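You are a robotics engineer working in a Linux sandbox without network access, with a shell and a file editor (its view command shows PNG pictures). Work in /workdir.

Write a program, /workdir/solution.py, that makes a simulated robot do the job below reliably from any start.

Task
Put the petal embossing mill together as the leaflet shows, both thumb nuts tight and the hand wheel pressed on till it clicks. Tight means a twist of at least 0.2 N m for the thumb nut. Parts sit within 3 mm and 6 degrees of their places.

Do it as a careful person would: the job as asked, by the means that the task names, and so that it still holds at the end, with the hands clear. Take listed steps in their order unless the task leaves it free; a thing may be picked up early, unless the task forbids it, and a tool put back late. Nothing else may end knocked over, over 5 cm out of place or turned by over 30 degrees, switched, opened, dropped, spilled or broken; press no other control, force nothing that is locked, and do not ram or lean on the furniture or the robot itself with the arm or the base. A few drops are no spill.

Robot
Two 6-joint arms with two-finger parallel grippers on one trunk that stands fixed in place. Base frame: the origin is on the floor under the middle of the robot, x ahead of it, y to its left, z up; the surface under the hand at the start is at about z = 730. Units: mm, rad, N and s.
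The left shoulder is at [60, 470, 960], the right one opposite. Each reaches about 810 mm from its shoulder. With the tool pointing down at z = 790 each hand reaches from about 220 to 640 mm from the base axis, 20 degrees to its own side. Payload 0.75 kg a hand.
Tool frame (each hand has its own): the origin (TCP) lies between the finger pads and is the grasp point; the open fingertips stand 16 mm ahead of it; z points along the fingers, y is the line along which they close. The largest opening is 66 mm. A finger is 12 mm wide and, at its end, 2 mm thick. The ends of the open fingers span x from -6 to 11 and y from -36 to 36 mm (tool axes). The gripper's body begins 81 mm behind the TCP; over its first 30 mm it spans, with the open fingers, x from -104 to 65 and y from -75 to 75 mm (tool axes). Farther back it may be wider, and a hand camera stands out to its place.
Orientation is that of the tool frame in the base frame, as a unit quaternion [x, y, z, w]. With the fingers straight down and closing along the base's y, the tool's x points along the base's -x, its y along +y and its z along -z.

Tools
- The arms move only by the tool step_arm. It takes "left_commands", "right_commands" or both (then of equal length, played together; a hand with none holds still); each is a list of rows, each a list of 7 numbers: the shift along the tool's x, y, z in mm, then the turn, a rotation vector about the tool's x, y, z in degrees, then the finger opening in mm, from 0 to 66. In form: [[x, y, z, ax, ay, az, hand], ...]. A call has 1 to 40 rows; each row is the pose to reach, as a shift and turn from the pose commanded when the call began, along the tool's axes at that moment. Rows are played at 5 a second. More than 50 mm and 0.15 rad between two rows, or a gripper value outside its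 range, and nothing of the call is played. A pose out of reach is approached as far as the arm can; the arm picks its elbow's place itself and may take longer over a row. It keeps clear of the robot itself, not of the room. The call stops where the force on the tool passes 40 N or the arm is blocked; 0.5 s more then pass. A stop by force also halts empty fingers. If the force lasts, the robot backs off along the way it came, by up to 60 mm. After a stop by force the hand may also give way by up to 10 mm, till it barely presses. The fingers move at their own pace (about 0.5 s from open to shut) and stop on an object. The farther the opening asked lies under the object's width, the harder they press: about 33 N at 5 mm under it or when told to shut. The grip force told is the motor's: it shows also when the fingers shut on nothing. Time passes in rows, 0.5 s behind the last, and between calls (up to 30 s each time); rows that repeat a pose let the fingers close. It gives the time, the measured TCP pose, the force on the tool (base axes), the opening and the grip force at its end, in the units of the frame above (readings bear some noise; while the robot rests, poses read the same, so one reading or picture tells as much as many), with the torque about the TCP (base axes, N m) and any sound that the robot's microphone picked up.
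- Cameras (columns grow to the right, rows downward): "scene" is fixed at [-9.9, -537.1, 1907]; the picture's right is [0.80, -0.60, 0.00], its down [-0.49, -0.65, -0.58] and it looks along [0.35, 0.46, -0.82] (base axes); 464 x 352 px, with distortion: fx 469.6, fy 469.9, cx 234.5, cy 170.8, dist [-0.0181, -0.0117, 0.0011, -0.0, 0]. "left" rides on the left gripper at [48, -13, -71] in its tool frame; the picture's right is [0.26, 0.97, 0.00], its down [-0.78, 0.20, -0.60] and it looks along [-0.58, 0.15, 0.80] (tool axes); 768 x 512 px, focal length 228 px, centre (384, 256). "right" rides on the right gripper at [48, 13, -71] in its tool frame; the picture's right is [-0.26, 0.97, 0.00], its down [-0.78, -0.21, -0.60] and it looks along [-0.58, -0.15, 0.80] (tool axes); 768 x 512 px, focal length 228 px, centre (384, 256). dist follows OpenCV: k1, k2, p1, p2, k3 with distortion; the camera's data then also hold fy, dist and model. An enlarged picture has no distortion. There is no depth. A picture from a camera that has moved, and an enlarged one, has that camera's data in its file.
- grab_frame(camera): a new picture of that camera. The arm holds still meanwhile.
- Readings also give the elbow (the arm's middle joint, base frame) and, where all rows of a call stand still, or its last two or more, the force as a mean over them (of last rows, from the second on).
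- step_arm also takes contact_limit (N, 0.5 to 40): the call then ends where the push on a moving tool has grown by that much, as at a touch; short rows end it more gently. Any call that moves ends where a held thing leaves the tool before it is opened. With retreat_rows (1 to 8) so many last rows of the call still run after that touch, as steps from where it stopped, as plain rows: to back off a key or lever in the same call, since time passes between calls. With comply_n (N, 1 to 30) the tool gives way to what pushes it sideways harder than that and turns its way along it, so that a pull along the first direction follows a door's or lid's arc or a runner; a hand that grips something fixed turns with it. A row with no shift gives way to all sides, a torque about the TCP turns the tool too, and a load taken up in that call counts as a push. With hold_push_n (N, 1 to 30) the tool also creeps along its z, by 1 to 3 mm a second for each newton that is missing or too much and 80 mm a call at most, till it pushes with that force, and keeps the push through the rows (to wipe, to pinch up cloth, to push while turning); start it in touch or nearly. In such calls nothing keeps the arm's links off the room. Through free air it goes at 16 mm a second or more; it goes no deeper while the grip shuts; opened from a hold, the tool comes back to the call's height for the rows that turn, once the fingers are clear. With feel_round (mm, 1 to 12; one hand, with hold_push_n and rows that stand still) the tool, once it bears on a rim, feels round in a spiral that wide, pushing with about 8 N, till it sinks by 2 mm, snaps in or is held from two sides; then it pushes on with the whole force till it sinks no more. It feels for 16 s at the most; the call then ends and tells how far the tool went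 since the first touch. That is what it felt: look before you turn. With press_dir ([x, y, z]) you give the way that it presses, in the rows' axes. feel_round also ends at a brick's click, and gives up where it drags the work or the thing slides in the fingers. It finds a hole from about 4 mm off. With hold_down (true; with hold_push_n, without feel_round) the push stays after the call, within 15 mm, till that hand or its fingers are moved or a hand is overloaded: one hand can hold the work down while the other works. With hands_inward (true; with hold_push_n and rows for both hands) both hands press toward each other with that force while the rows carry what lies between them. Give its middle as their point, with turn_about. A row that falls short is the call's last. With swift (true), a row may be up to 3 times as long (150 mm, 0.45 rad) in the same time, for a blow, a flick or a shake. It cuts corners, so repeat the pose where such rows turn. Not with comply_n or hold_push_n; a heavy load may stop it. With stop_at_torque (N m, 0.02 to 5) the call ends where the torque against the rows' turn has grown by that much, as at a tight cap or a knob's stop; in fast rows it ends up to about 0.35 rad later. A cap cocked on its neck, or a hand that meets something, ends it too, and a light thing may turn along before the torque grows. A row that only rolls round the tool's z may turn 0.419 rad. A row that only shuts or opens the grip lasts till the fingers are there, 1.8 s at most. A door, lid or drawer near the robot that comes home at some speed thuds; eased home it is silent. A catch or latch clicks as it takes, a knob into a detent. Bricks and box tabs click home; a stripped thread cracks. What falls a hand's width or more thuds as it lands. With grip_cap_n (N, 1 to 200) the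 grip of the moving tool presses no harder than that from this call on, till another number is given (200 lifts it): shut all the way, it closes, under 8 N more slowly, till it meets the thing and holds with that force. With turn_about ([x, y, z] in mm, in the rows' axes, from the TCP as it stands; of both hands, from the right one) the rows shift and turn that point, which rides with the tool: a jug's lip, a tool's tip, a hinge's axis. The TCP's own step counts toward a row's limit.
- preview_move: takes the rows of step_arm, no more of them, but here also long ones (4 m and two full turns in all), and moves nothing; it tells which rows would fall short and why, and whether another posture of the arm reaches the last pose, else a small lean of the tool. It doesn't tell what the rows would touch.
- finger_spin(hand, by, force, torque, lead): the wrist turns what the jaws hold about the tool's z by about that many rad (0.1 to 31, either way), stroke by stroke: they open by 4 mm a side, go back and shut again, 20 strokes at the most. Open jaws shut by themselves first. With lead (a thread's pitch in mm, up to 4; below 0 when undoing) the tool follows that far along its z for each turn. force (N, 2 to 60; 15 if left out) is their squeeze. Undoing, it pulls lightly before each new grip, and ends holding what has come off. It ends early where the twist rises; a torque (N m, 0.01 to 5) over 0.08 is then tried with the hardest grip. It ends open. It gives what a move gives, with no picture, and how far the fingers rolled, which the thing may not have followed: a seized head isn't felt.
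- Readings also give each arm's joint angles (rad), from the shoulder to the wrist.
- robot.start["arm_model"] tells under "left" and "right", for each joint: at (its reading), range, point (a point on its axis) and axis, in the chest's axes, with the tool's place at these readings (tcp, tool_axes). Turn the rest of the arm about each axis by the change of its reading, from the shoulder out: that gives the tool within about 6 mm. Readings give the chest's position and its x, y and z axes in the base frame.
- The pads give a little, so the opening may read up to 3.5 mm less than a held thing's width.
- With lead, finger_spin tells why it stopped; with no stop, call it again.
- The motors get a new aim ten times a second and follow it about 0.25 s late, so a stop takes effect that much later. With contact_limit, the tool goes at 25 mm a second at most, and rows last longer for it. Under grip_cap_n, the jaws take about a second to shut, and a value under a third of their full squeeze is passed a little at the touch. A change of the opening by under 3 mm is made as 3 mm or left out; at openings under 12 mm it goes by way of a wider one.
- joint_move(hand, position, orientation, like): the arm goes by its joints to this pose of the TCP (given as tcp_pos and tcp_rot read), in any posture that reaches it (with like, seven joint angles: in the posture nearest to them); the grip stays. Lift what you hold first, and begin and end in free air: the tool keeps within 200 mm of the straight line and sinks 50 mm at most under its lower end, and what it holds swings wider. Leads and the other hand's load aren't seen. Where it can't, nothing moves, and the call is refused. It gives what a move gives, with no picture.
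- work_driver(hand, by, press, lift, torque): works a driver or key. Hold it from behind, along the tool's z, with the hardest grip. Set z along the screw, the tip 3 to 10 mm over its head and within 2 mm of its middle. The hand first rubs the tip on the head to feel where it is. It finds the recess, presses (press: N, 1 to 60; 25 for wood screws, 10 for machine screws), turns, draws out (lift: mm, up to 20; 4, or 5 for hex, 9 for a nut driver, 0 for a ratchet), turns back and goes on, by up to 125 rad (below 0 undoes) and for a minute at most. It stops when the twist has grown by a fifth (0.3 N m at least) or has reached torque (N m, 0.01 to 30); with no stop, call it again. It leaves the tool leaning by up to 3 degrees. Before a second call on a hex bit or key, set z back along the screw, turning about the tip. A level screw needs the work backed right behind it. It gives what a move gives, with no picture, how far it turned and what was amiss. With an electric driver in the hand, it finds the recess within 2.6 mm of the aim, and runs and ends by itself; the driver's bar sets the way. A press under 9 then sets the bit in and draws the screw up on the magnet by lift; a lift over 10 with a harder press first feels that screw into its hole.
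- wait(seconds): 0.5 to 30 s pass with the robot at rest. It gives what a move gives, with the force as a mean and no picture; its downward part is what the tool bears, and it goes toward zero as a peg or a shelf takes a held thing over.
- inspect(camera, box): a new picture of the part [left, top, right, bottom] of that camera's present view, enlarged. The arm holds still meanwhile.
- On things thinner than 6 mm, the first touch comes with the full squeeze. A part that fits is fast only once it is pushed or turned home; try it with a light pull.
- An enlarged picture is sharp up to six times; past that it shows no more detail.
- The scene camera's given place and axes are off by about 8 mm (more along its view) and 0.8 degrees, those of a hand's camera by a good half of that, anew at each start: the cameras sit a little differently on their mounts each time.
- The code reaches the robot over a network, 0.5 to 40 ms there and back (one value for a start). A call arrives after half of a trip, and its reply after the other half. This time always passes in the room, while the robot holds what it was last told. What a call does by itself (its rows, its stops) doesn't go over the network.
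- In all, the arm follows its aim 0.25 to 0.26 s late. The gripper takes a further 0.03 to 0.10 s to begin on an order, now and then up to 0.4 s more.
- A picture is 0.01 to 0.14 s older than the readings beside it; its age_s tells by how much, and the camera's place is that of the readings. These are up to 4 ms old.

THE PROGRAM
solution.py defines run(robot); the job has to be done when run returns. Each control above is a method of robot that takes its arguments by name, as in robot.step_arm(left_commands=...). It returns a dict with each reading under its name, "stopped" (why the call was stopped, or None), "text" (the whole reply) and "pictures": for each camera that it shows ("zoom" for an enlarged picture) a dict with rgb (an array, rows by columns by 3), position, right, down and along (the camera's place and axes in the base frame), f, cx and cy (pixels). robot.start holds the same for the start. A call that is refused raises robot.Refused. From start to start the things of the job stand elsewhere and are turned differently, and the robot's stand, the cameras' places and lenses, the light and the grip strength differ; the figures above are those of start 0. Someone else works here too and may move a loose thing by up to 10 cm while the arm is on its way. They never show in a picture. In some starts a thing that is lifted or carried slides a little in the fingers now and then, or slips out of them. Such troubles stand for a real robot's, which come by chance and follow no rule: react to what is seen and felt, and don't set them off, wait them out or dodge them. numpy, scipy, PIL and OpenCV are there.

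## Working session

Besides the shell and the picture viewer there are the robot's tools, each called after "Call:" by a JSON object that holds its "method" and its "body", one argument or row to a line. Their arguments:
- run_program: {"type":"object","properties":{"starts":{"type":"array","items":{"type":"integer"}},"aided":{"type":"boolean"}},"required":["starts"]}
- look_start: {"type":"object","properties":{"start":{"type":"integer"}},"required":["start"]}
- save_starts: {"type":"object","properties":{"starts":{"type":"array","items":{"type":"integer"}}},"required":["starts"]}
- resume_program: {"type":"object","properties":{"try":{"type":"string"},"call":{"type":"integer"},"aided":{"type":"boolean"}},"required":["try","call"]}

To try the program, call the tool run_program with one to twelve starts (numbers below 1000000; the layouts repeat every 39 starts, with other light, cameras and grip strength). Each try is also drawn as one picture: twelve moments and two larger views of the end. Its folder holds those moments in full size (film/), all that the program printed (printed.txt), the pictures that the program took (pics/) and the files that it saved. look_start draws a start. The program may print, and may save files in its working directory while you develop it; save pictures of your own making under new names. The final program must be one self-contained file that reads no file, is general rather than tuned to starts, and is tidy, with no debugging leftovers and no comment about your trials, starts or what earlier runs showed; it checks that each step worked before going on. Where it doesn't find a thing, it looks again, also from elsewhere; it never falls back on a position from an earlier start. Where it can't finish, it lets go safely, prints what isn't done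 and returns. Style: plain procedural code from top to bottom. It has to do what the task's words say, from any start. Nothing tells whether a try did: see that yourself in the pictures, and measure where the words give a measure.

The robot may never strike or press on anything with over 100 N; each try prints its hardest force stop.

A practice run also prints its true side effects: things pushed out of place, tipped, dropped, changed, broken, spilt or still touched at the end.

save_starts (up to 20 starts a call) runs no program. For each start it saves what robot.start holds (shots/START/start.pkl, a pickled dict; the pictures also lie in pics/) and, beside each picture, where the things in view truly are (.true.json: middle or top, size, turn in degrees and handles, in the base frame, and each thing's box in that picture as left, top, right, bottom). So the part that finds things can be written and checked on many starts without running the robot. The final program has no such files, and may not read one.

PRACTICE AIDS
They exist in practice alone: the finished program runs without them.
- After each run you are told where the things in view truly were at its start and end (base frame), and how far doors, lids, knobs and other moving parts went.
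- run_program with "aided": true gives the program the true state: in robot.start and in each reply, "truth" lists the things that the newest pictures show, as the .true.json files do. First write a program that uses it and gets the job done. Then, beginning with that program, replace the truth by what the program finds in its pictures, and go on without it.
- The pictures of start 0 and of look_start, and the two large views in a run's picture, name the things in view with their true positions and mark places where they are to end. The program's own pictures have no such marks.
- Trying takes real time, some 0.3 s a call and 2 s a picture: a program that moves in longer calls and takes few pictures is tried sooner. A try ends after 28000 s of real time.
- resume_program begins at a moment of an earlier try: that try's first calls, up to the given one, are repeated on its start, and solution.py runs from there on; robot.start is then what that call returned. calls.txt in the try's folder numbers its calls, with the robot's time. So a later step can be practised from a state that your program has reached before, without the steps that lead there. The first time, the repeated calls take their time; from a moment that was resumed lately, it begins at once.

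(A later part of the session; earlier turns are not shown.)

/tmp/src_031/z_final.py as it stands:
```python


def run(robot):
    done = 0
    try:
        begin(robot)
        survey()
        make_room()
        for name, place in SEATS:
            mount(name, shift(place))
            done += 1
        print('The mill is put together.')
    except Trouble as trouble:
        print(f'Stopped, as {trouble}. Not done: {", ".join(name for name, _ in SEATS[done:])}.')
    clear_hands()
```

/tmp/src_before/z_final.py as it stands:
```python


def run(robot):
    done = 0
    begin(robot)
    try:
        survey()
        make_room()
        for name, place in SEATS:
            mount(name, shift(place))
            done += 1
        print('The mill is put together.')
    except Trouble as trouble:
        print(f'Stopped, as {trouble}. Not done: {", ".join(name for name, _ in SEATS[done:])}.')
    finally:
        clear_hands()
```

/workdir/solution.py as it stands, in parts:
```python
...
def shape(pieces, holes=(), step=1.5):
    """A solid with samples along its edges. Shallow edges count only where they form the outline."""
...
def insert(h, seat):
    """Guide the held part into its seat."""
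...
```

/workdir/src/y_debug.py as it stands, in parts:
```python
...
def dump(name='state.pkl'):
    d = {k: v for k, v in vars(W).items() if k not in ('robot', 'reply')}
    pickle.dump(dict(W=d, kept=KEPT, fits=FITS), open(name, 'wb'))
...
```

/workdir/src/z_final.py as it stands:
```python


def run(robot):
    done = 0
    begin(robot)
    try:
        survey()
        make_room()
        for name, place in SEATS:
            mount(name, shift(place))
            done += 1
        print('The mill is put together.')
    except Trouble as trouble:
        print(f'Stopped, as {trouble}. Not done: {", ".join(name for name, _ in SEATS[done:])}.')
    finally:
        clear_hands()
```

```bash
cd /workdir; sed -n 1688,1716p solution.py; sed -n 920,1030p solution.py; ls dev; ls -ld --time-style=full-iso runs/047* runs/04[2-6]* | awk '{print $7,$9}' | tail -80; cat runs/047_start394/pics/341_zoom.json
```

```text
    return h


def measure_grip(h, views):
    """See how the held part sits between the fingers. It may have slid along them and swung about the line between them."""
    arm, V = W.arms[h], views[0]
    kind, guess = arm.held.kind, V.tool @ arm.grip
    others, axes, pinch = covers(V, arm.held) + mill_shapes(), V.tool[:3, :3], carry(V.tool, [PAD])[0]
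    fits = [fit_part(views, kind, guess, belief(guess, [3, 0.8, 3], 1.5, axes), others, (4, 2.5, 1.5, 1.2))]
    far, fine = (9, 6, 4, 2.5, 1.5, 1.2), (4, 2.5, 1.5, 1.2)
    for slide, swings, reach, widths in ((0, (0, -4, 4), 5, fine), *[(s, range(-48, 49, 6), 14, far) for s in (0, 13, 26)]):
        swung = [nudge(shift(slide * axes[:, 2]) @ guess, np.r_[0, 0, 0, a * DEG * axes[:, 1]], pinch) for a in swings]
        more = [fit_part(views, kind, T, belief(T, [4, 1.2, 4], [2, 3, 2], axes), others, widths)
                for T in sweep(V, kind.model, swung, reach, others, 5)]
        fits += [f for f in more if distance(kind.model, carry(inv(f.T), [pinch]))[0] < 14]
        fit = max(fits, key=lambda f: f.evidence + 0.12 * abs(f.evidence) * (f is fits[0]))
        if fit.score > 0.62:
            break
    if fit.score > 0.35:
        arm.grip = inv(V.tool) @ fit.T


def held_fast(h):
    """Whether the pads are still near a place at which the held part is meant to be held."""
    arm, kind = W.arms[h], W.arms[h].held.kind
    places = carry(arm.grip @ kind.same[:, None] @ kind.grasps[np.isfinite(kind.costs)], [PAD])
    return np.linalg.norm(places - PAD, axis=-1).min() < 11


              'feed table': (700, 5000), 'thumb nut': (90, 800), 'pressure block': (100, 1200), 'bearing block': (170, 1800)}


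def place_view(V):
    V.camera = camera_pose(V.hand, V.q, offsets_of(V.hand))
    V.eye, V.tool = V.camera[:3, 3], tool_pose(V.hand, V.q)
    V.own = [(V.gripper, V.tool), (STAND, np.eye(4))]
    return V


def hand_view(h, picture):
    arm = W.arms[h]
    V = view(picture, np.eye(4))
    as_read = pose(np.array([picture[k] for k in ('right', 'down', 'along')]).T, picture['position'])
    V.hand, V.tint, V.gripper = h, arm.tint, gripper(arm.opening, 1)
    V.q = backward(h, as_read @ inv(CAMERA_MOUNT[h]))
    return place_view(V)


def look(h, centre=None, radius=0.0):
    """A picture by the hand's camera: the whole of it, or enlarged round a place."""
    arm = W.arms[h]
    if centre is not None:
        x = carry(inv(camera_pose(h, arm.q, offsets_of(h))), [centre])[0]
        depth = max(x[2], 20)
        half = np.array([1.5, 1]) * np.clip(arm.focal * radius * np.linalg.norm(x) / depth ** 2, 43, 256)
        middle = np.clip(arm.focal * x[:2] / depth + [384, 256], half, [768, 512] - half)
        if half[1] < 220:
            corners = np.r_[middle - half, middle + half].round().astype(int).tolist()
            return hand_view(h, W.robot.inspect(camera=h, box=corners)['pictures']['zoom'])
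    picture = W.robot.grab_frame(camera=h)['pictures'][h]
    arm.tint = board_tint(picture['rgb'], arm.tint)
    return hand_view(h, picture)


def middle_of(model, T):
    return carry(T, [model.centre])[0]


def look_at(h, thing):
    T = tool_pose(h) @ W.arms[h].grip if thing is W.arms[h].held else thing.T
    return look(h, middle_of(thing.kind.model, T), 1.3 * thing.kind.model.radius + 10)


def find_mount(h, picture):
    """Where the camera truly sits on the hand, from the edges of the fingers in its picture."""
    V, fingers = view(picture, CAMERA_MOUNT[h]), finger_shape(W.arms[h].opening)
    fingers.length = fingers.length * np.where(fingers.at[:, 2] > -36, 1, 1e-4)
    poses = [shift((CAMERA_MOUNT[h][:3, 3] - [4, 0, 0]) * s) for s in (-0.12, -0.06, 0, 0.06, 0.12)]
    fits = [refine([V], fingers, T, belief(np.eye(4), 5, 0.2), []) for T in sweep(V, fingers, poses, 12, [], 5)]
    best = max(fits, key=lambda f: f.score)
    return inv(best.T) @ CAMERA_MOUNT[h] if best.score > 0.5 else None


def calibrate(V, fit):
    """Kalman update of the arm's offsets and the frame's place from a sighting of the frame."""
    centre = shift(W.frame.centre)
    sighted = inv(V.camera) @ fit.T @ centre
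    noise = 4 * np.linalg.inv(fit.weight) + np.diag(np.repeat([0.5, 0.15 * DEG], 3) ** 2)
    steps = np.tile(np.repeat([1e-4, 1e-4, 0.02, 1e-4], 3), 2).tolist() + [0.02, 0.02, 0.02, 1e-4]

    def miss(state):
        return gap(frame_pose(state) @ centre, camera_pose(V.hand, V.q, offsets_of(V.hand, state)) @ sighted)

    for drift in (0.15, 3, 60):
        spread, state = W.spread + np.diag(np.r_[np.zeros(24), drift, drift, 0, drift / 150] ** 2), W.state
        for _ in range(3):
            now = miss(state)
            J = np.array([(miss(state + d) - now) / d.sum() for d in np.diag(steps)]).T
            surprise, S = now + J @ (W.state - state), J @ spread @ J.T + noise
            gain = spread @ J.T @ np.linalg.inv(S)
            state = W.state - gain @ surprise
        oddness = surprise @ np.linalg.solve(S, surprise)
        if oddness < 30:
            W.state, W.spread = state, spread - gain @ J @ spread
            return True
    return False


def doubt_frame():
    """Allow for the frame having slid a little under a push."""
    W.spread = W.spread + np.diag(np.r_[np.zeros(24), 2, 2, 0, DEG] ** 2)


def covers(V, skip=None):
    """Everything that may hide something from a view."""
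    arm = W.arms[V.hand]
    held = [(arm.held.kind.model, V.tool @ arm.grip)] if arm.held and arm.held is not skip else []
    return V.own + held + loose_shapes(skip)


def sight_frame(views, guesses=(), reach=25):
    """Find the frame in views from one posture and learn from it. Gives its pose as these views show it."""
    V, F = views[0], frame_pose()
    others = covers(V) + seated_shapes()
    fits = [] if len(guesses) else [refine(views, W.frame, F, belief(F, 5, 1.5), others)]
    if not fits or fits[0].score < 0.5:
        guesses = guesses if len(guesses) else F @ spin(np.outer([-8, -4, 0, 4, 8], DEG * Z))
        fits += [refine(views, W.frame, T, belief(T, 20, 5), others, (12, 8, 5, 3, 2, 1.2))
                 for T in sweep(V, W.frame, guesses, reach, others, 5)]
    fit = max(fits, key=lambda f: f.score, default=None)
    if fit is None or fit.score < 0.42:
        return None
    teal, _, in_view = coverage(V, W.frame, fit.T, ['teal'], others)
    sighted = inv(V.camera) @ fit.T
    if teal < 0.55 or in_view < 0.1 or not calibrate(V, fit):
        return None
    for U in views:
        place_view(U)
    return refine(views, W.frame, V.camera @ sighted, belief(frame_pose(), 0.35, 0.1), covers(V) + seated_shapes(), (2, 1.2)).T

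__pycache__
ba0.py
cp.py
dims.py
ed.py
explore1.py
explore2.py
explore3.py
fit.py
hard.py
kin.py
lg.sh
mont.py
names.py
off.py
resume.txt
sol_029.py
sol_030.py
sol_031.py
sol_034.py
sol_035.py
sol_046.py
sol_mc.py
t_110.py
t_all.py
t_askew.py
t_back.py
t_block.py
t_block2.py
t_feed.py
t_l14.py
t_l3.py
t_l5.py
t_lane.py
t_loop.py
t_loop2.py
t_mc.py
t_nut.py
t_nut2.py
t_plan.py
t_probe.py
t_probe2.py
t_r13.py
t_r4.py
t_rake.py
t_rake2.py
t_rake3.py
t_rough.py
t_seat36.py
t_slide.py
t_stiff.py
t_str.py
t_twin.py
t_wheel.py
01:13:17.508809996 runs/042_start198
01:53:23.584925021 runs/043_start236
01:59:30.036942540 runs/043_start239
01:52:17.896921881 runs/043_start251
01:54:15.003670890 runs/043_start254
01:54:27.964928099 runs/043_start255
01:54:38.004928579 runs/043_start256
01:54:05.092927005 runs/043_start258
01:54:26.960928051 runs/043_start260
01:45:33.828902564 runs/043_start261
01:55:28.184930978 runs/043_start265
01:57:35.920937084 runs/043_start267
01:56:38.404934335 runs/043_start269
03:06:42.081135297 runs/044_start234
03:05:00.429130437 runs/044_start235
03:01:26.701120220 runs/044_start237
02:59:34.777114869 runs/044_start245
03:05:03.381130578 runs/044_start247
03:15:49.945161488 runs/044_start257
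02:47:41.249080758 runs/044_start262
03:07:45.565138332 runs/044_start264
03:00:37.645117874 runs/044_start270
03:08:53.109141561 runs/044_start271
03:03:14.593125378 runs/044_start272
02:56:19.669105542 runs/044_start300
04:21:59.905351277 runs/045_start312
03:42:23.613237675 runs/045_start315
04:12:40.285324524 runs/045_start318
04:13:41.181327435 runs/045_start321
03:45:18.121246018 runs/045_start323
03:50:27.569260812 runs/045_start326
03:59:39.153287181 runs/045_start330
03:49:08.341257024 runs/045_start335
04:01:49.013293389 runs/045_start340
03:48:46.529255981 runs/045_start342
04:19:40.801344627 runs/045_start345
03:41:55.697236341 runs/045_start349
05:06:44.129479600 runs/046_start353
05:04:35.453473448 runs/046_start354
05:04:48.705474082 runs/046_start357
05:06:08.301477887 runs/046_start362
05:13:22.169498629 runs/046_start365
05:13:24.533498742 runs/046_start367
05:08:30.249484673 runs/046_start369
05:13:38.365499403 runs/046_start374
05:06:09.873477962 runs/046_start376
05:19:29.625516195 runs/046_start379
05:09:08.409486497 runs/046_start381
05:12:06.721495022 runs/046_start388
06:04:59.661646708 runs/047_start391
06:03:40.789642938 runs/047_start394
05:58:30.177628089 runs/047_start396
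05:59:09.161629952 runs/047_start401
06:05:02.585646848 runs/047_start403
05:57:52.149626271 runs/047_start406
05:55:58.381620832 runs/047_start409
06:03:11.857641555 runs/047_start414
06:02:02.733638250 runs/047_start417
06:01:13.885635915 runs/047_start421
06:05:46.817648963 runs/047_start422
05:57:21.885624824 runs/047_start424
{"position": [404.4, 259.4, 1019.4], "right": [0.482, 0.873, -0.0736], "down": [0.7969, -0.402, 0.451], "along": [0.3642, -0.276, -0.8895], "f": 1040.8, "cx": 384.0, "cy": 649.1, "age_s": 0.121}
```

```bash
cd /workdir; sed -n 1097,1135p solution.py; sed -n 1180,1294p solution.py; sed -n 1620,1688p solution.py; sed -n 1785,1813p solution.py; ls -l --time-style=full-iso runs/042_start198 runs/042_start198/pics/000_scene.png; wc -l runs/042_start198/calls.txt; head -c 1500 dev/resume.txt; cat build_final.sh
```

```text
def go_and_see(target, away, tried, hands=None):
    """Bring a camera over a place, by the nearer arm if it can. Gives the hand."""
    for h in hands or sorted(SIDE, key=lambda h: np.linalg.norm(shoulder(h) - target)):
        q = viewpoint(h, target, away, tried)
        if q is not None:
            W.arms[h].fingers = W.arms[h].fingers if W.arms[h].held else WIDE_OPEN
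            travel(h, q)
            tried.append((h, q))
            return h
    raise Trouble('a place is out of sight')


def see_again(thing):
    """Go and look at a loose part. Gives whether it is there."""
    try:
        return find_again(thing, [look_at(go_and_see(middle_of(thing.kind.model, thing.T), 250, []), thing)])
    except Trouble:
        return False


def floor_under(place):
    if on_mill(place):
        return W.board[2, 3] + BASE_TOP
    x = carry(inv(W.board), [place])[0]
    return W.board[2, 3] - BOARD_THICKNESS * (abs(x[0]) > BOARD.high[0] or abs(x[1]) > BOARD.high[1])


def likely_rest(kind, T):
    """What is to be believed of a part that seems to lie at T: if it is nearly level, it lies level."""
    ups = (kind.rests[:, None] @ kind.same)[..., 2, :3].reshape(-1, 3) @ T[:3, :3].T
    up, centre = ups[np.argmax(ups[:, 2])], middle_of(kind.model, T)
    if up[2] < np.cos(8.5 * DEG):
        return belief(T, 5, 5)
    tilt, axis = rotvec(align(up, Z)), T[:3, :3] @ kind.axis
    level = nudge(T, np.r_[0, 0, 0, tilt - axis * (tilt @ axis)], centre)
    height = carry(level, kind.model.corners)[:, 2].min() - floor_under(centre)
    if abs(height) > 3.5:

def find_again(thing, views):
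    """Find a part near where it is thought to lie, in views of which the first is the newest."""
    kind, V = thing.kind, views[0]
    others, centre = covers(V, thing) + mill_shapes(), middle_of(kind.model, thing.T)
    poses = [nudge(thing.T, np.r_[0, 0, 0, a * DEG * Z], centre) for a in (0, -5, 5)]
    best = best_match(V, kind, poses, 12, others, keep=3)
    moved = np.linalg.norm(middle_of(kind.model, best.T) - centre)
    if best.quality < 0.45 and best.score < np.interp(moved, [4, 8, 12], [0.65, 0.72, 0.9]):
        return False
    thing.T = settle(views if moved < 4 else views[:1], kind, best.T, others)
    return True


def note_holder(kind, T):
    """A part that lies above the board has its holder under it."""
    low, centre = carry(T, kind.model.corners)[:, 2].min(), middle_of(kind.model, T)
    if kind.lifted and low > W.board[2, 3] + 3 and not any(np.linalg.norm(U[:2, 3] - centre[:2]) < 30 for _, U in W.holders):
        top = centre[2] - 3 * (kind.name == 'bridge plate') - W.board[2, 3]
        half = [13, 0.62 * (kind.model.high - kind.model.centre)[1] + 5]
        yaw = np.arctan2(-T[0, 1], T[1, 1])
        holder = solid([box(-half[0], half[0], -half[1], half[1], 0, top)])
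        W.holders.append((holder, pose(turn(yaw * Z), np.r_[centre[:2], W.board[2, 3]])))


def note_wood(V, unexplained):
    """Take wooden things on the board for obstacles."""
    top = W.board[2, 3]
    on_board = silhouette(V, [(solid([box(-155, 155, -395, 395, -1, 0)]), W.board)])
    for place, pixels in blobs(V, colours(V)['wood'] & unexplained & on_board, top + 12, (200, 2500)):
        steep = unit(V.eye - place)[2] > 0.75
        if steep and not any(np.linalg.norm(U[:2, 3] - place[:2]) < 60 for _, U in W.holders):
            low, high = [cv2.convexHull((on_plane(V, pixels, z) - place)[:, :2].astype(np.float32)) for z in (top, top + 20)]
            area, outline = cv2.intersectConvexConvex(low, high)
            if area > 60:
                W.holders.append((solid([prism(outline[:, 0], 2, 0, 24)]), shift(np.r_[place[:2], top])))


def missing(name):
    return sum(n == name for n, _ in SEATS) - sum(t.kind.name == name for t in W.things)


def forget(thing, T):
    """Strike a part from the list, to be looked for first where it was last thought to be."""
    W.things = [t for t in W.things if t is not thing]
    W.lost_at = middle_of(thing.kind.model, T) * [1, 1, 0] + W.board[2, 3] * Z


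def scan(V, lenient=False):
    """Bring the list of loose parts up to date with a whole picture just taken. Only if lenient do half hidden ones count,
    and those that lie on the frame.
    """
    for thing in loose_things():
        pixel, x = project(V, middle_of(thing.kind.model, thing.T)[None])
        if 30 < x[0, 2] < 450 and (pixel > 25).all() and (pixel < V.size - 25).all():
            inside, _, in_view = coverage(V, thing.kind.model, thing.T, thing.kind.colours, covers(V, thing) + mill_shapes())
            if in_view > 0.7 and inside < 0.2 and not find_again(thing, [look_at(V.hand, thing)]):
                forget(thing, thing.T)
    close_ups, by_hand = [], silhouette(V, V.own[:1], 5)
    for name, areas in BLOB_AREAS.items():
        kind = W.kinds[name]
        unexplained = ~silhouette(V, covers(V) + (seated_shapes() if lenient else mill_shapes()), 2)
        for place, pixels in blobs(V, colours(V)[kind.colours[0]] & unexplained, W.board[2, 3] + 15, areas):
            x = carry(inv(W.board), [place])[0]
            whole = (pixels > 1).all() and (pixels < V.size - 2).all() and not by_hand[pixels[:, 1], pixels[:, 0]].any()
            within = -215 < x[0] < 215 + 60 * lenient and abs(x[1]) < 560 and np.linalg.norm(place - V.eye) < 480
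            if missing(name) <= 0 or not whole or not within:
                continue
            size = 1.35 * kind.model.radius + 10
            near = [U for U, p, r in close_ups if np.linalg.norm(p - place) < 10 and size <= r < 1.7 * size]
            U = near[0] if near else look(V.hand, place, size)
            close_ups.append((U, place, size))
            T = identify(U, kind, place, lenient)
            if T is not None and all(np.linalg.norm(middle_of(*s) - middle_of(kind.model, T)) > 14 for s in loose_shapes()):
                W.things.append(Record(kind=kind, T=T, seat=None, made_way_for=None, resisted=[]))
                note_holder(kind, T)
    note_wood(V, ~silhouette(V, covers(V) + mill_shapes(), 3))


BOARD = shape([box(-170, 170, -410, 410, -BOARD_THICKNESS, 0)], step=6)
WALL = solid([box(-600, 900, 560, 900, -90, 900)])


def find_board(views):
    """Fit the board to the purple in the views; behind it the leaflet stands."""
    points = []
    for V in map(place_view, views):
        for _, pixels in blobs(V, colours(V)['board'], W.state[26], (15000, np.inf)):
            points.append(on_plane(V, pixels[::5], W.state[26])[:, :2])
    if not points:
        raise Trouble('the board is not to be seen')
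    centre, size, angle = cv2.minAreaRect(np.vstack(points).astype(np.float32))
    yaw = ((angle + 90 * (size[0] > size[1]) + 90) % 180 - 90) * DEG
    T = pose(turn(yaw * Z), np.r_[centre, W.state[26]])
    W.board = refine(views, BOARD, T, belief(T, [30, 30, 0.1], [0.01, 0.01, 3]), [], (16, 10, 6, 3, 2)).T
    W.fixed = [(STAND, np.eye(4)), (BOARD, W.board), (solid([box(-600, 900, -1200, 1200, -90, -BOARD_THICKNESS)]), W.board),
               (WALL, W.board)]
    W.leaflet = [(solid([prism([[205, -9], [400, 270], [500, 270], [500, -9]], 1, -330, 330)]), W.board)]
    W.unseen = [(solid([box(-220, 260, -520, 520, 0, 40)]), W.board)]


def search(names):
    """Look where a part was last lost, then over the board from ever new sides, until no part of these kinds is missing."""
    tried = []
    grid = [(0, 270), (0, -270), (110, 0), (-130, 0), (130, 330), (130, -330), (-140, 330), (-140, -330), (130, 150), (130, -150)]
    targets = [W.lost_at] * (W.lost_at is not None) + list(carry(W.board, np.c_[grid, np.zeros(len(grid))]))
    for k, target in enumerate(targets + targets):
        if all(missing(n) <= 0 for n in names):
            break
        try:
            scan(look(go_and_see(target, 290, tried)), k >= len(targets))
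        except Trouble:
            continue



def holding():
    return next((h for h, arm in W.arms.items() if arm.held), None)


def let_go(h, play):
    """Open the fingers by play and draw the hand back along them."""
    arm = W.arms[h]
    thing, arm.held = arm.held, None
    if thing:
        thing.T = tool_pose(h) @ arm.grip
    set_fingers(h, max(arm.width, arm.opening if thing else 0) + play)
    glide(h, tool_pose(h) @ shift(-BACK_OFF * Z), 8)


def pick(thing, choice):
    """Take a loose part, looking at it twice on the way. The hand learns by how much it tends to grip too deep."""
    h, kind, arm = choice.h, thing.kind, W.arms[choice.h]
    hold, views = inv(thing.T) @ choice.T, []
    arm.fingers, arm.width = WIDE_OPEN, choice.width
    try:
        travel(h, joints_for(h, choice.T @ shift(-BACK_OFF * Z)))
    except Trouble:
        arm.balked.append(joints_for(h, choice.T))
        raise
    for back in (22, 12):
        before = thing.T @ shift(kind.model.centre)
        views.insert(0, look_at(h, thing))
        if not find_again(thing, views):
            forget(thing, thing.T)
            glide(h, tool_pose(h) @ shift(-(BACK_OFF - 22) * (back < 22) * Z - 5 * Z))
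            scan(look(h))
            raise Trouble(f'the {kind.name} is not where it was')
        moved = gap(before, thing.T @ shift(kind.model.centre))
        if np.linalg.norm(moved[:3]) > 12 or np.linalg.norm(moved[3:]) > 12 * DEG:
            raise Trouble(f'the {kind.name} lies differently now')
        arm.fingers = min(WIDE_OPEN, choice.width + 13)
        T = thing.T @ hold @ shift(-arm.too_deep * Z)
        if back == 22:
            glide(h, T @ shift(-back * Z))
    try:
        for attempt in range(3):
            arrive(h, T @ shift(-back * Z), T[:3, 2], 1.0)
            push(h, T[:3, 2], back)
            if np.linalg.norm(gap(tool_pose(h), T)[:3]) < 1.8 + attempt / 2:
                break
        set_fingers(h, 0)
        if not choice.final - 5 < arm.opening < choice.width + 2.5:
            raise Trouble(f'the fingers missed the {kind.name}')
    except Trouble:
        let_go(h, 13)
        raise
    grip = shift(-arm.too_deep * Z) @ inv(tool_pose(h)) @ thing.T
    centred = shift(-carry(grip @ hold, [PAD])[0, 1] * Y) @ grip
    arm.held, arm.goes, arm.width, arm.grip = thing, 0, choice.final, choice.grip if choice.rough else centred
    glide(h, shift(30 * Z) @ tool_pose(h), 7)
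    V = look_at(h, thing)
    if choice.rough:
        askew = V.tool @ between(arm.grip, centred, np.linspace(0, 1, 5))
        arm.grip = inv(V.tool) @ best_match(V, kind, askew, 12, covers(V, thing) + mill_shapes(), keep=6).T
    measure_grip(h, [V])
    if choice.rough:
        return h
    if not held_fast(h):
        set_down(h, 30)
        raise Trouble(f'the {kind.name} has slid in the fingers')
    deeper = carry(centred @ hold, [PAD])[0, 2] - carry(arm.grip @ hold, [PAD])[0, 2]
    arm.too_deep = np.clip(arm.too_deep + 0.4 * np.clip(deeper, -2, 2), -0.5, 3)
    return h


def clear_round(thing):
    """Lay the nearest neighbour of a part elsewhere, unless it has made way already. Gives whether there was one to be had."""
    neighbours = [t for t in loose_things() if t is not thing and t.made_way_for is not thing]
    for other in sorted(neighbours, key=lambda t: np.linalg.norm(gap(t.T, thing.T)[:3])):
        choice = np.linalg.norm(gap(other.T, thing.T)[:3]) < 150 and plan_pick(other, np.zeros((2, len(other.kind.grasps))))
        if choice:
            put_down(pick(other, choice))
            other.made_way_for = thing
            return True
    return False


def take(thing, value):
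    """Take a part in a grasp that leads on. Gives the hand, or None if the part was hemmed in and only room was made."""
    choice = plan_pick(thing, value)
    if choice:
        return pick(thing, choice)
    choice = rough_pick(thing)
    if choice is None or (choice.cost > 5 and W.relays < 4):
        there = see_again(thing)
        if there and (rake(thing) or clear_round(thing)):
            return None
        choice = there and rough_pick(thing)
    if not choice:
        forget(thing, thing.T)
        raise Trouble(f'there is no way to take the {thing.kind.name}')
    return put_down(pick(thing, choice), value)
runs/042_start198:
total 30664
-rw-r--r-- 1 agent agent   20339 1970-01-01 00:00:00.000000000 +0000 calls.txt
-rw-r--r-- 1 agent agent   67572 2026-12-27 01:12:01.940806383 +0000 drives.pkl
drwxr-xr-x 2 agent agent    4096 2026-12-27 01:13:17.452809993 +0000 film
-rw-r--r-- 1 agent agent 1389332 1970-01-01 00:00:00.000000000 +0000 film.png
-rw-r--r-- 1 agent agent   55701 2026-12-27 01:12:01.926650487 +0000 log.txt
drwxr-xr-x 2 agent agent   12288 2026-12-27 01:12:00.171762472 +0000 pics
-rw-r--r-- 1 agent agent       5 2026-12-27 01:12:01.932806383 +0000 printed.txt
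-rw-r--r-- 1 agent agent   27488 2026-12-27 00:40:16.312806785 +0000 show_000.jpg
-rw-r--r-- 1 agent agent   30116 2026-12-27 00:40:19.377336002 +0000 show_001.jpg
-rw-r--r-- 1 agent agent   28884 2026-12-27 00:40:30.222441452 +0000 show_002.jpg
-rw-r--r-- 1 agent agent   28935 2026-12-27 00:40:42.656701791 +0000 show_003.jpg
-rw-r--r-- 1 agent agent   26934 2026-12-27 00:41:03.679691347 +0000 show_004.jpg
-rw-r--r-- 1 agent agent   29962 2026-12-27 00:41:06.523517865 +0000 show_005.jpg
-rw-r--r-- 1 agent agent   28084 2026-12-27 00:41:18.940328167 +0000 show_006.jpg
-rw-r--r-- 1 agent agent   29239 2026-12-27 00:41:25.535311555 +0000 show_007.jpg
-rw-r--r-- 1 agent agent   27436 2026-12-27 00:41:43.131917646 +0000 show_008.jpg
-rw-r--r-- 1 agent agent   30276 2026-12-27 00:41:45.966108609 +0000 show_009.jpg
-rw-r--r-- 1 agent agent   28800 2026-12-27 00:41:56.194348280 +0000 show_010.jpg
-rw-r--r-- 1 agent agent   29609 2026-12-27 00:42:02.839520472 +0000 show_011.jpg
-rw-r--r-- 1 agent agent   27648 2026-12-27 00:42:19.068924576 +0000 show_012.jpg
-rw-r--r-- 1 agent agent   30620 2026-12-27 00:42:21.729542380 +0000 show_013.jpg
-rw-r--r-- 1 agent agent   28823 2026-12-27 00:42:31.138188610 +0000 show_014.jpg
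-rw-r--r-- 1 agent agent   45296 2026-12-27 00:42:41.742349142 +0000 show_015.jpg
-rw-r--r-- 1 agent agent   40662 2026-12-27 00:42:41.959997326 +0000 show_016.jpg
-rw-r--r-- 1 agent agent   40743 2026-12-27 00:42:41.974329077 +0000 show_017.jpg
-rw-r--r-- 1 agent agent   43931 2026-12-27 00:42:49.370124888 +0000 show_018.jpg
-rw-r--r-- 1 agent agent   39830 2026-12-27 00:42:49.571709428 +0000 show_019.jpg
-rw-r--r-- 1 agent agent   39907 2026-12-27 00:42:49.584029237 +0000 show_020.jpg
-rw-r--r-- 1 agent agent   45528 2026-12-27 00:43:05.690576937 +0000 show_021.jpg
-rw-r--r-- 1 agent agent   37882 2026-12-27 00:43:05.876890375 +0000 show_022.jpg
-rw-r--r-- 1 agent agent   38173 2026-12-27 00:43:05.888431212 +0000 show_023.jpg
-rw-r--r-- 1 agent agent   38883 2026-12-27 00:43:18.041809802 +0000 show_024.jpg
-rw-r--r-- 1 agent agent   41798 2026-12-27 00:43:20.792537291 +0000 show_025.jpg
-rw-r--r-- 1 agent agent   40760 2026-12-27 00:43:36.886777623 +0000 show_026.jpg
-rw-r--r-- 1 agent agent   44943 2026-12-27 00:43:40.454381569 +0000 show_027.jpg
-rw-r--r-- 1 agent agent   41094 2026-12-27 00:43:40.651121893 +0000 show_028.jpg
-rw-r--r-- 1 agent agent   41323 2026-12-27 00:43:40.664180812 +0000 show_029.jpg
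-rw-r--r-- 1 agent agent   44263 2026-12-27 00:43:44.916708689 +0000 show_030.jpg
-rw-r--r-- 1 agent agent   40666 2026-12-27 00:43:45.120725264 +0000 show_031.jpg
-rw-r--r-- 1 agent agent   40837 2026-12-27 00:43:45.136115436 +0000 show_032.jpg
-rw-r--r-- 1 agent agent   45879 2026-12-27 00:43:56.766028916 +0000 show_033.jpg
-rw-r--r-- 1 agent agent   38221 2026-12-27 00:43:56.941353617 +0000 show_034.jpg
-rw-r--r-- 1 agent agent   38744 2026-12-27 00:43:56.952138023 +0000 show_035.jpg
-rw-r--r-- 1 agent agent   45905 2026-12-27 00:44:05.309318376 +0000 show_036.jpg
-rw-r--r-- 1 agent agent   38707 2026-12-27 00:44:05.483355935 +0000 show_037.jpg
-rw-r--r-- 1 agent agent   33733 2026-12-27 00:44:26.894305810 +0000 show_038.jpg
-rw-r--r-- 1 agent agent   35214 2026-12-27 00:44:29.569234786 +0000 show_039.jpg
-rw-r--r-- 1 agent agent   31750 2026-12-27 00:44:41.334211357 +0000 show_040.jpg
-rw-r--r-- 1 agent agent   49599 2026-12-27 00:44:48.175718022 +0000 show_041.jpg
-rw-r--r-- 1 agent agent   37619 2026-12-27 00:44:48.322015060 +0000 show_042.jpg
-rw-r--r-- 1 agent agent   37350 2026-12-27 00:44:48.332268405 +0000 show_043.jpg
-rw-r--r-- 1 agent agent   48759 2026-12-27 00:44:53.342612461 +0000 show_044.jpg
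-rw-r--r-- 1 agent agent   37567 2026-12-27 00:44:53.488816119 +0000 show_045.jpg
-rw-r--r-- 1 agent agent   37249 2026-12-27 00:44:53.499245435 +0000 show_046.jpg
-rw-r--r-- 1 agent agent   48392 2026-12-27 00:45:13.785297503 +0000 show_047.jpg
-rw-r--r-- 1 agent agent   37036 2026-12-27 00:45:13.940327084 +0000 show_048.jpg
-rw-r--r-- 1 agent agent   36793 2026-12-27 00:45:13.950333119 +0000 show_049.jpg
-rw-r--r-- 1 agent agent   50399 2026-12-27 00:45:22.957740091 +0000 show_050.jpg
-rw-r--r-- 1 agent agent   37761 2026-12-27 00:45:23.114666465 +0000 show_051.jpg
-rw-r--r-- 1 agent agent   37617 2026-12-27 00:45:46.297506870 +0000 show_052.jpg
-rw-r--r-- 1 agent agent   38288 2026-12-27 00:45:49.411849791 +0000 show_053.jpg
-rw-r--r-- 1 agent agent   41234 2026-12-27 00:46:01.163853533 +0000 show_054.jpg
-rw-r--r-- 1 agent agent   41561 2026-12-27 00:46:10.361442298 +0000 show_055.jpg
-rw-r--r-- 1 agent agent   43708 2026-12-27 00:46:10.579338213 +0000 show_056.jpg
-rw-r--r-- 1 agent agent   42295 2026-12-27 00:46:10.590079109 +0000 show_057.jpg
-rw-r--r-- 1 agent agent   47333 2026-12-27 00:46:19.270298943 +0000 show_058.jpg
-rw-r--r-- 1 agent agent   41951 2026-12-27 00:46:25.331427905 +0000 show_059.jpg
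-rw-r--r-- 1 agent agent   44166 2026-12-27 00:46:25.550831152 +0000 show_060.jpg
-rw-r--r-- 1 agent agent   42836 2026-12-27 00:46:25.562105809 +0000 show_061.jpg
-rw-r--r-- 1 agent agent   41798 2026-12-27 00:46:30.670201650 +0000 show_062.jpg
-rw-r--r-- 1 agent agent   43698 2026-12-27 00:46:30.917170708 +0000 show_063.jpg
-rw-r--r-- 1 agent agent   42390 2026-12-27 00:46:30.929488267 +0000 show_064.jpg
-rw-r--r-- 1 agent agent   41005 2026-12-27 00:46:58.484713127 +0000 show_065.jpg
-rw-r--r-- 1 agent agent   42936 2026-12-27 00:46:58.726526297 +0000 show_066.jpg
-rw-r--r-- 1 agent agent   41788 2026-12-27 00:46:58.738657116 +0000 show_067.jpg
-rw-r--r-- 1 agent agent   43642 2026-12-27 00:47:06.928096139 +0000 show_068.jpg
-rw-r--r-- 1 agent agent   44286 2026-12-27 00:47:07.149251018 +0000 show_069.jpg
-rw-r--r-- 1 agent agent   31290 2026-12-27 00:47:19.600270012 +0000 show_070.jpg
-rw-r--r-- 1 agent agent   32946 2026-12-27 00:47:22.290914141 +0000 show_071.jpg
-rw-r--r-- 1 agent agent   32378 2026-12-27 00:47:31.687598733 +0000 show_072.jpg
-rw-r--r-- 1 agent agent   44945 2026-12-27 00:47:40.928815664 +0000 show_073.jpg
-rw-r--r-- 1 agent agent   40180 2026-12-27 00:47:41.116136453 +0000 show_074.jpg
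-rw-r--r-- 1 agent agent   39209 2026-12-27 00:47:41.124736547 +0000 show_075.jpg
-rw-r--r-- 1 agent agent   44933 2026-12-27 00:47:45.968979964 +0000 show_076.jpg
-rw-r--r-- 1 agent agent   37497 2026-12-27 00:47:46.183150643 +0000 show_077.jpg
-rw-r--r-- 1 agent agent   36493 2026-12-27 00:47:46.195507282 +0000 show_078.jpg
-rw-r--r-- 1 agent agent   45134 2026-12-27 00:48:08.220016601 +0000 show_079.jpg
-rw-r--r-- 1 agent agent   36315 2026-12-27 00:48:08.428220691 +0000 show_080.jpg
-rw-r--r-- 1 agent agent   34490 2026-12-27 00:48:08.439804928 +0000 show_081.jpg
-rw-r--r-- 1 agent agent   46686 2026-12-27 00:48:15.170419848 +0000 show_082.jpg
-rw-r--r-- 1 agent agent   35143 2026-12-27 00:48:15.362682854 +0000 show_083.jpg
-rw-r--r-- 1 agent agent   42193 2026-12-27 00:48:20.885040983 +0000 show_084.jpg
-rw-r--r-- 1 agent agent   41701 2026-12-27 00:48:23.631110695 +0000 show_085.jpg
-rw-r--r-- 1 agent agent   42307 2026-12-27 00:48:46.339407583 +0000 show_086.jpg
-rw-r--r-- 1 agent agent   42669 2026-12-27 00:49:09.219702747 +0000 show_087.jpg
-rw-r--r-- 1 agent agent   42065 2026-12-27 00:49:29.550621993 +0000 show_088.jpg
-rw-r--r-- 1 agent agent   42272 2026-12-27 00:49:49.482784224 +0000 show_089.jpg
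-rw-r--r-- 1 agent agent   41430 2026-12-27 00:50:12.680090590 +0000 show_090.jpg
-rw-r--r-- 1 agent agent   42037 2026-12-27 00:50:34.810226947 +0000 show_091.jpg
-rw-r--r-- 1 agent agent   41516 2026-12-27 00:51:00.234341242 +0000 show_092.jpg
-rw-r--r-- 1 agent agent   41300 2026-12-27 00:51:26.838083624 +0000 show_093.jpg
-rw-r--r-- 1 agent agent   41604 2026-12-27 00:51:49.378489472 +0000 show_094.jpg
-rw-r--r-- 1 agent agent   41402 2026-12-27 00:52:12.378332454 +0000 show_095.jpg
-rw-r--r-- 1 agent agent   41256 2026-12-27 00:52:39.375793614 +0000 show_096.jpg
-rw-r--r-- 1 agent agent   40824 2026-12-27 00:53:04.387470744 +0000 show_097.jpg
-rw-r--r-- 1 agent agent   40640 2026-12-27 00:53:29.289157430 +0000 show_098.jpg
-rw-r--r-- 1 agent agent   40258 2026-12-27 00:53:51.676519540 +0000 show_099.jpg
-rw-r--r-- 1 agent agent   40458 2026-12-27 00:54:15.860695957 +0000 show_100.jpg
-rw-r--r-- 1 agent agent   39769 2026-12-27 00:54:43.723921097 +0000 show_101.jpg
-rw-r--r-- 1 agent agent   40882 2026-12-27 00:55:13.365672956 +0000 show_102.jpg
-rw-r--r-- 1 agent agent   40598 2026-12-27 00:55:42.771237984 +0000 show_103.jpg
-rw-r--r-- 1 agent agent   40757 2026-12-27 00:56:16.177942604 +0000 show_104.jpg
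-rw-r--r-- 1 agent agent   40270 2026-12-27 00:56:44.486806437 +0000 show_105.jpg
-rw-r--r-- 1 agent agent   39978 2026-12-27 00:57:11.036317959 +0000 show_106.jpg
-rw-r--r-- 1 agent agent   39787 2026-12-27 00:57:31.552618790 +0000 show_107.jpg
-rw-r--r-- 1 agent agent   40264 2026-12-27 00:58:01.205170516 +0000 show_108.jpg
-rw-r--r-- 1 agent agent   39632 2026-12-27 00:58:21.033532383 +0000 show_109.jpg
-rw-r--r-- 1 agent agent   47192 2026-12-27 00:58:37.073132323 +0000 show_110.jpg
-rw-r--r-- 1 agent agent   37197 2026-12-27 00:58:37.263229337 +0000 show_111.jpg
-rw-r--r-- 1 agent agent   32482 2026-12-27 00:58:48.553142040 +0000 show_112.jpg
-rw-r--r-- 1 agent agent   35415 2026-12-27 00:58:51.601796873 +0000 show_113.jpg
-rw-r--r-- 1 agent agent   33942 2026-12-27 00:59:04.268049797 +0000 show_114.jpg
-rw-r--r-- 1 agent agent   49670 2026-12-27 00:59:11.898691007 +0000 show_115.jpg
-rw-r--r-- 1 agent agent   45727 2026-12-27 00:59:12.104638174 +0000 show_116.jpg
-rw-r--r-- 1 agent agent   45593 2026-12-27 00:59:12.118022994 +0000 show_117.jpg
-rw-r--r-- 1 agent agent   51261 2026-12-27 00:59:17.952655969 +0000 show_118.jpg
-rw-r--r-- 1 agent agent   45026 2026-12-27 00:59:18.174552619 +0000 show_119.jpg
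-rw-r--r-- 1 agent agent   44378 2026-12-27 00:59:18.187396218 +0000 show_120.jpg
-rw-r--r-- 1 agent agent   50430 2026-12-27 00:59:33.872770621 +0000 show_121.jpg
-rw-r--r-- 1 agent agent   45758 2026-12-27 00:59:34.079592350 +0000 show_122.jpg
-rw-r--r-- 1 agent agent   44663 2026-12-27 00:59:34.092435299 +0000 show_123.jpg
-rw-r--r-- 1 agent agent   51435 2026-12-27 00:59:40.780446705 +0000 show_124.jpg
-rw-r--r-- 1 agent agent   44886 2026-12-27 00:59:40.984782489 +0000 show_125.jpg
-rw-r--r-- 1 agent agent   38330 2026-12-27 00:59:47.961899256 +0000 show_126.jpg
-rw-r--r-- 1 agent agent   40904 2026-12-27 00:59:51.118406499 +0000 show_127.jpg
-rw-r--r-- 1 agent agent   42758 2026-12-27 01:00:18.090372091 +0000 show_128.jpg
-rw-r--r-- 1 agent agent   42706 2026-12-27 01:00:42.513602824 +0000 show_129.jpg
-rw-r--r-- 1 agent agent   43194 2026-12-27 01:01:00.058418288 +0000 show_130.jpg
-rw-r--r-- 1 agent agent   42196 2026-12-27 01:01:18.921729216 +0000 show_131.jpg
-rw-r--r-- 1 agent agent   42449 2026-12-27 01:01:37.144617950 +0000 show_132.jpg
-rw-r--r-- 1 agent agent   42332 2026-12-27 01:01:55.769464844 +0000 show_133.jpg
-rw-r--r-- 1 agent agent   42856 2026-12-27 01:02:16.727525073 +0000 show_134.jpg
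-rw-r--r-- 1 agent agent   42695 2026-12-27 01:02:34.014638603 +0000 show_135.jpg
-rw-r--r-- 1 agent agent   42688 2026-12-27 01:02:52.795556259 +0000 show_136.jpg
-rw-r--r-- 1 agent agent   42239 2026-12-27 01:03:14.064781147 +0000 show_137.jpg
-rw-r--r-- 1 agent agent   43234 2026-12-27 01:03:36.592627122 +0000 show_138.jpg
-rw-r--r-- 1 agent agent   42797 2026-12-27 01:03:57.530252481 +0000 show_139.jpg
-rw-r--r-- 1 agent agent   42600 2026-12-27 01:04:19.612030615 +0000 show_140.jpg
-rw-r--r-- 1 agent agent   42152 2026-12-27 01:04:38.110574470 +0000 show_141.jpg
-rw-r--r-- 1 agent agent   43021 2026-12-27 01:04:57.890373094 +0000 show_142.jpg
-rw-r--r-- 1 agent agent   42367 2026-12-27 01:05:18.794553434 +0000 show_143.jpg
-rw-r--r-- 1 agent agent   42583 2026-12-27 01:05:39.780961746 +0000 show_144.jpg
-rw-r--r-- 1 agent agent   42951 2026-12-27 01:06:00.747444209 +0000 show_145.jpg
-rw-r--r-- 1 agent agent   42830 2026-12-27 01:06:23.981683890 +0000 show_146.jpg
-rw-r--r-- 1 agent agent   42204 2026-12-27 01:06:44.526464464 +0000 show_147.jpg
-rw-r--r-- 1 agent agent   42730 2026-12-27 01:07:04.646708006 +0000 show_148.jpg
-rw-r--r-- 1 agent agent   42290 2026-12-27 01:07:27.034606596 +0000 show_149.jpg
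-rw-r--r-- 1 agent agent   42680 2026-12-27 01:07:48.638159998 +0000 show_150.jpg
-rw-r--r-- 1 agent agent   42320 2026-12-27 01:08:09.926760931 +0000 show_151.jpg
-rw-r--r-- 1 agent agent   42455 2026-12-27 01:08:27.037124087 +0000 show_152.jpg
-rw-r--r-- 1 agent agent   42797 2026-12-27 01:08:42.677989744 +0000 show_153.jpg
-rw-r--r-- 1 agent agent   50800 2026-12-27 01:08:55.670630494 +0000 show_154.jpg
-rw-r--r-- 1 agent agent   45561 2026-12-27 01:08:55.859128505 +0000 show_155.jpg
-rw-r--r-- 1 agent agent   51028 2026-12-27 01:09:04.391352529 +0000 show_156.jpg
-rw-r--r-- 1 agent agent   31036 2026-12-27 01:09:04.604234036 +0000 show_157.jpg
-rw-r--r-- 1 agent agent   40118 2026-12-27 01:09:18.117167612 +0000 show_158.jpg
-rw-r--r-- 1 agent agent   42357 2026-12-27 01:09:20.763639256 +0000 show_159.jpg
-rw-r--r-- 1 agent agent   45761 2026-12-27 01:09:31.119673047 +0000 show_160.jpg
-rw-r--r-- 1 agent agent   46667 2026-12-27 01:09:37.461954688 +0000 show_161.jpg
-rw-r--r-- 1 agent agent   48138 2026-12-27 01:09:37.641950956 +0000 show_162.jpg
-rw-r--r-- 1 agent agent   47792 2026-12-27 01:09:37.653957454 +0000 show_163.jpg
-rw-r--r-- 1 agent agent   46544 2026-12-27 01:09:42.078943388 +0000 show_164.jpg
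-rw-r--r-- 1 agent agent   47237 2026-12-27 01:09:42.261112229 +0000 show_165.jpg
-rw-r--r-- 1 agent agent   46600 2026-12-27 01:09:42.272723707 +0000 show_166.jpg
-rw-r--r-- 1 agent agent   46915 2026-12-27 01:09:57.366306778 +0000 show_167.jpg
-rw-r--r-- 1 agent agent   46082 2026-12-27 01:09:57.932585852 +0000 show_168.jpg
-rw-r--r-- 1 agent agent   45583 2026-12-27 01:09:57.943382588 +0000 show_169.jpg
-rw-r--r-- 1 agent agent   48899 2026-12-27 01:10:21.508826153 +0000 show_170.jpg
-rw-r--r-- 1 agent agent   42707 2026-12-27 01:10:21.695791871 +0000 show_171.jpg
-rw-r--r-- 1 agent agent   38046 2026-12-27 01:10:35.307799595 +0000 show_172.jpg
-rw-r--r-- 1 agent agent   39483 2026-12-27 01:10:38.327878625 +0000 show_173.jpg
-rw-r--r-- 1 agent agent   39971 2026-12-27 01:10:48.042444331 +0000 show_174.jpg
-rw-r--r-- 1 agent agent   44783 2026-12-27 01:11:13.031358657 +0000 show_175.jpg
-rw-r--r-- 1 agent agent   43198 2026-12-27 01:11:13.282629222 +0000 show_176.jpg
-rw-r--r-- 1 agent agent   42366 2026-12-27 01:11:13.296413962 +0000 show_177.jpg
-rw-r--r-- 1 agent agent   46471 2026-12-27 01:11:20.893487833 +0000 show_178.jpg
-rw-r--r-- 1 agent agent   44961 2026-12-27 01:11:26.476609392 +0000 show_179.jpg
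-rw-r--r-- 1 agent agent   42637 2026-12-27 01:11:26.695710609 +0000 show_180.jpg
-rw-r--r-- 1 agent agent   41750 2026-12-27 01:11:26.709790650 +0000 show_181.jpg
-rw-r--r-- 1 agent agent   44732 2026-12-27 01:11:32.067260883 +0000 show_182.jpg
-rw-r--r-- 1 agent agent   42914 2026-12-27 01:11:32.304098836 +0000 show_183.jpg
-rw-r--r-- 1 agent agent   42319 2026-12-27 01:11:32.319227808 +0000 show_184.jpg
-rw-r--r-- 1 agent agent   45767 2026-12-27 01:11:52.452285929 +0000 show_185.jpg
-rw-r--r-- 1 agent agent   42816 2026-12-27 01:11:52.681066810 +0000 show_186.jpg
-rw-r--r-- 1 agent agent   42722 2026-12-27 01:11:52.694930511 +0000 show_187.jpg
-rw-r--r-- 1 agent agent   47292 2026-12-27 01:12:00.280540544 +0000 show_188.jpg
-rw-r--r-- 1 agent agent   43286 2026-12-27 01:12:00.495847365 +0000 show_189.jpg
-rw-r--r-- 1 agent agent  111419 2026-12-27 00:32:17.135189756 +0000 solution.py
-rw-r--r-- 1 agent agent 2738047 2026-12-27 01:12:01.937590563 +0000 state.pkl
-rw-r--r-- 1 agent agent 2724634 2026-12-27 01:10:22.798822465 +0000 state_10.pkl
-rw-r--r-- 1 agent agent 2738047 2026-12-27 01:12:01.929395571 +0000 state_11.pkl
-rw-r--r-- 1 agent agent 2622384 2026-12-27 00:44:06.733192258 +0000 state_5.pkl
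-rw-r--r-- 1 agent agent 2632444 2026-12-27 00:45:24.183099707 +0000 state_6.pkl
-rw-r--r-- 1 agent agent 2646012 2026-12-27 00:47:08.665637488 +0000 state_7.pkl
-rw-r--r-- 1 agent agent 2678664 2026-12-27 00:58:38.600791470 +0000 state_8.pkl
-rw-r--r-- 1 agent agent 2714570 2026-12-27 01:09:05.848797965 +0000 state_9.pkl
940 runs/042_start198/calls.txt
041_start198 041_start223 041_start198 036_start170 036_start169 036_start172 036_start163 034_start37 034_start36 034_start35 029_start3 031_start28 031_start23 029_start10 029_start11 029_start4 029_start19 029_start18 029_start16 029_start0 026_start18 026_start1 026_start12 026_start9 026_start4 026_start0 022_start7 020_start7 018_start7 016_start7 015_start7 014_start7 013_start7 013_start12 013_start0
#!/bin/bash
cd /workdir/src; cat [a-h]_*.py z_final.py | grep -v '#D$' | python -c "
import sys,re
s=sys.stdin.read()
s=re.sub(r'except Trouble as trouble:\n(\s+)(continue)',r'except Trouble:\n\1\2',s)
open('${1:-/workdir/solution.py}','w').write(s)"
python /workdir/dev/names.py ${1:-/workdir/solution.py} && wc -l ${1:-/workdir/solution.py}ls: cannot access 'runs/042_start198/pics/000_scene.png': No such file or directory
```

```bash
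cd /workdir; cat > dev/t_red.py <<'E'
import sys,glob,os,json
import numpy as np, cv2
from PIL import Image, ImageDraw
sys.path.insert(0,'/workdir')
import solution as S
# last picture pair of each release with a red block near the middle: pattern zoom + whole picture after fingers opened
def load(f): return np.array(Image.open(f).convert('RGB'))
out=[]
for d in sorted(glob.glob('runs/047_start*')):
    fs=sorted(glob.glob(d+'/pics/*.png'),key=lambda f:int(os.path.basename(f).split('_')[0]))
    rows=[]
    for a,b in zip(fs,fs[1:]):
        na,nb=[int(os.path.basename(x).split('_')[0]) for x in (a,b)]
        if 'zoom' in a and nb==na+1 and ('left' in b or 'right' in b):
            im=cv2.imread(a,cv2.IMREAD_REDUCED_COLOR_4).astype(float)
            h,w=im.shape[:2]; c=im[h//4:3*h//4,w//3:2*w//3]
            red=((c[...,2]>1.7*c[...,1])&(c[...,2]>1.7*c[...,0])&(c[...,1]<1.5*c[...,0]+3)).mean()
            if red>0.1: rows.append((na,a,b,red))
    print(d,[(r[0],round(r[3],2)) for r in rows],flush=True)
    out.append(rows)
json.dump(out,open('/tmp/red.json','w'))
E
time python3 dev/t_red.py
```

```text
runs/047_start391 [(339, np.float64(0.32)), (343, np.float64(0.38)), (353, np.float64(0.52)), (357, np.float64(0.3)), (404, np.float64(0.3)), (408, np.float64(0.35)), (417, np.float64(0.51)), (421, np.float64(0.31))]
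runs/047_start394 [(306, np.float64(0.33)), (310, np.float64(0.43)), (333, np.float64(0.71)), (397, np.float64(0.29)), (401, np.float64(0.36)), (413, np.float64(0.45)), (417, np.float64(0.29))]
runs/047_start396 [(273, np.float64(0.3)), (277, np.float64(0.36)), (287, np.float64(0.43)), (292, np.float64(0.31)), (313, np.float64(0.26)), (317, np.float64(0.31)), (328, np.float64(0.44)), (332, np.float64(0.3)), (353, np.float64(0.11))]
runs/047_start401 [(284, np.float64(0.29)), (288, np.float64(0.36)), (299, np.float64(0.46)), (303, np.float64(0.31)), (348, np.float64(0.28)), (352, np.float64(0.35)), (363, np.float64(0.48)), (367, np.float64(0.31))]
runs/047_start403 [(323, np.float64(0.28)), (331, np.float64(0.33)), (340, np.float64(0.48)), (344, np.float64(0.3)), (389, np.float64(0.3)), (395, np.float64(0.35)), (405, np.float64(0.51)), (409, np.float64(0.31))]
runs/047_start406 [(299, np.float64(0.36)), (303, np.float64(0.4)), (313, np.float64(0.48)), (318, np.float64(0.28)), (356, np.float64(0.3)), (362, np.float64(0.36)), (372, np.float64(0.41)), (376, np.float64(0.3))]
runs/047_start409 [(263, np.float64(0.3)), (267, np.float64(0.36)), (281, np.float64(0.45)), (285, np.float64(0.3)), (300, np.float64(0.28)), (306, np.float64(0.34)), (316, np.float64(0.5)), (320, np.float64(0.31))]
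runs/047_start414 [(330, np.float64(0.33)), (337, np.float64(0.34)), (341, np.float64(0.4)), (358, np.float64(0.51)), (362, np.float64(0.27)), (432, np.float64(0.29)), (436, np.float64(0.36)), (446, np.float64(0.46)), (450, np.float64(0.3))]
runs/047_start417 [(333, np.float64(0.32)), (338, np.float64(0.39)), (348, np.float64(0.48)), (352, np.float64(0.31)), (371, np.float64(0.24)), (375, np.float64(0.3)), (390, np.float64(0.43)), (394, np.float64(0.31))]
runs/047_start421 [(312, np.float64(0.29)), (316, np.float64(0.36)), (326, np.float64(0.35)), (330, np.float64(0.29)), (350, np.float64(0.28)), (354, np.float64(0.34)), (364, np.float64(0.47)), (368, np.float64(0.3))]
runs/047_start422 [(335, np.float64(0.32)), (339, np.float64(0.38)), (348, np.float64(0.47)), (352, np.float64(0.31)), (371, np.float64(0.32)), (375, np.float64(0.36)), (390, np.float64(0.49)), (394, np.float64(0.31))]
runs/047_start424 [(292, np.float64(0.29)), (296, np.float64(0.35)), (306, np.float64(0.45)), (311, np.float64(0.3)), (363, np.float64(0.29)), (367, np.float64(0.36)), (376, np.float64(0.45)), (380, np.float64(0.29))]
real	0m6.405s
user	0m5.908s
sys	0m0.336s
```

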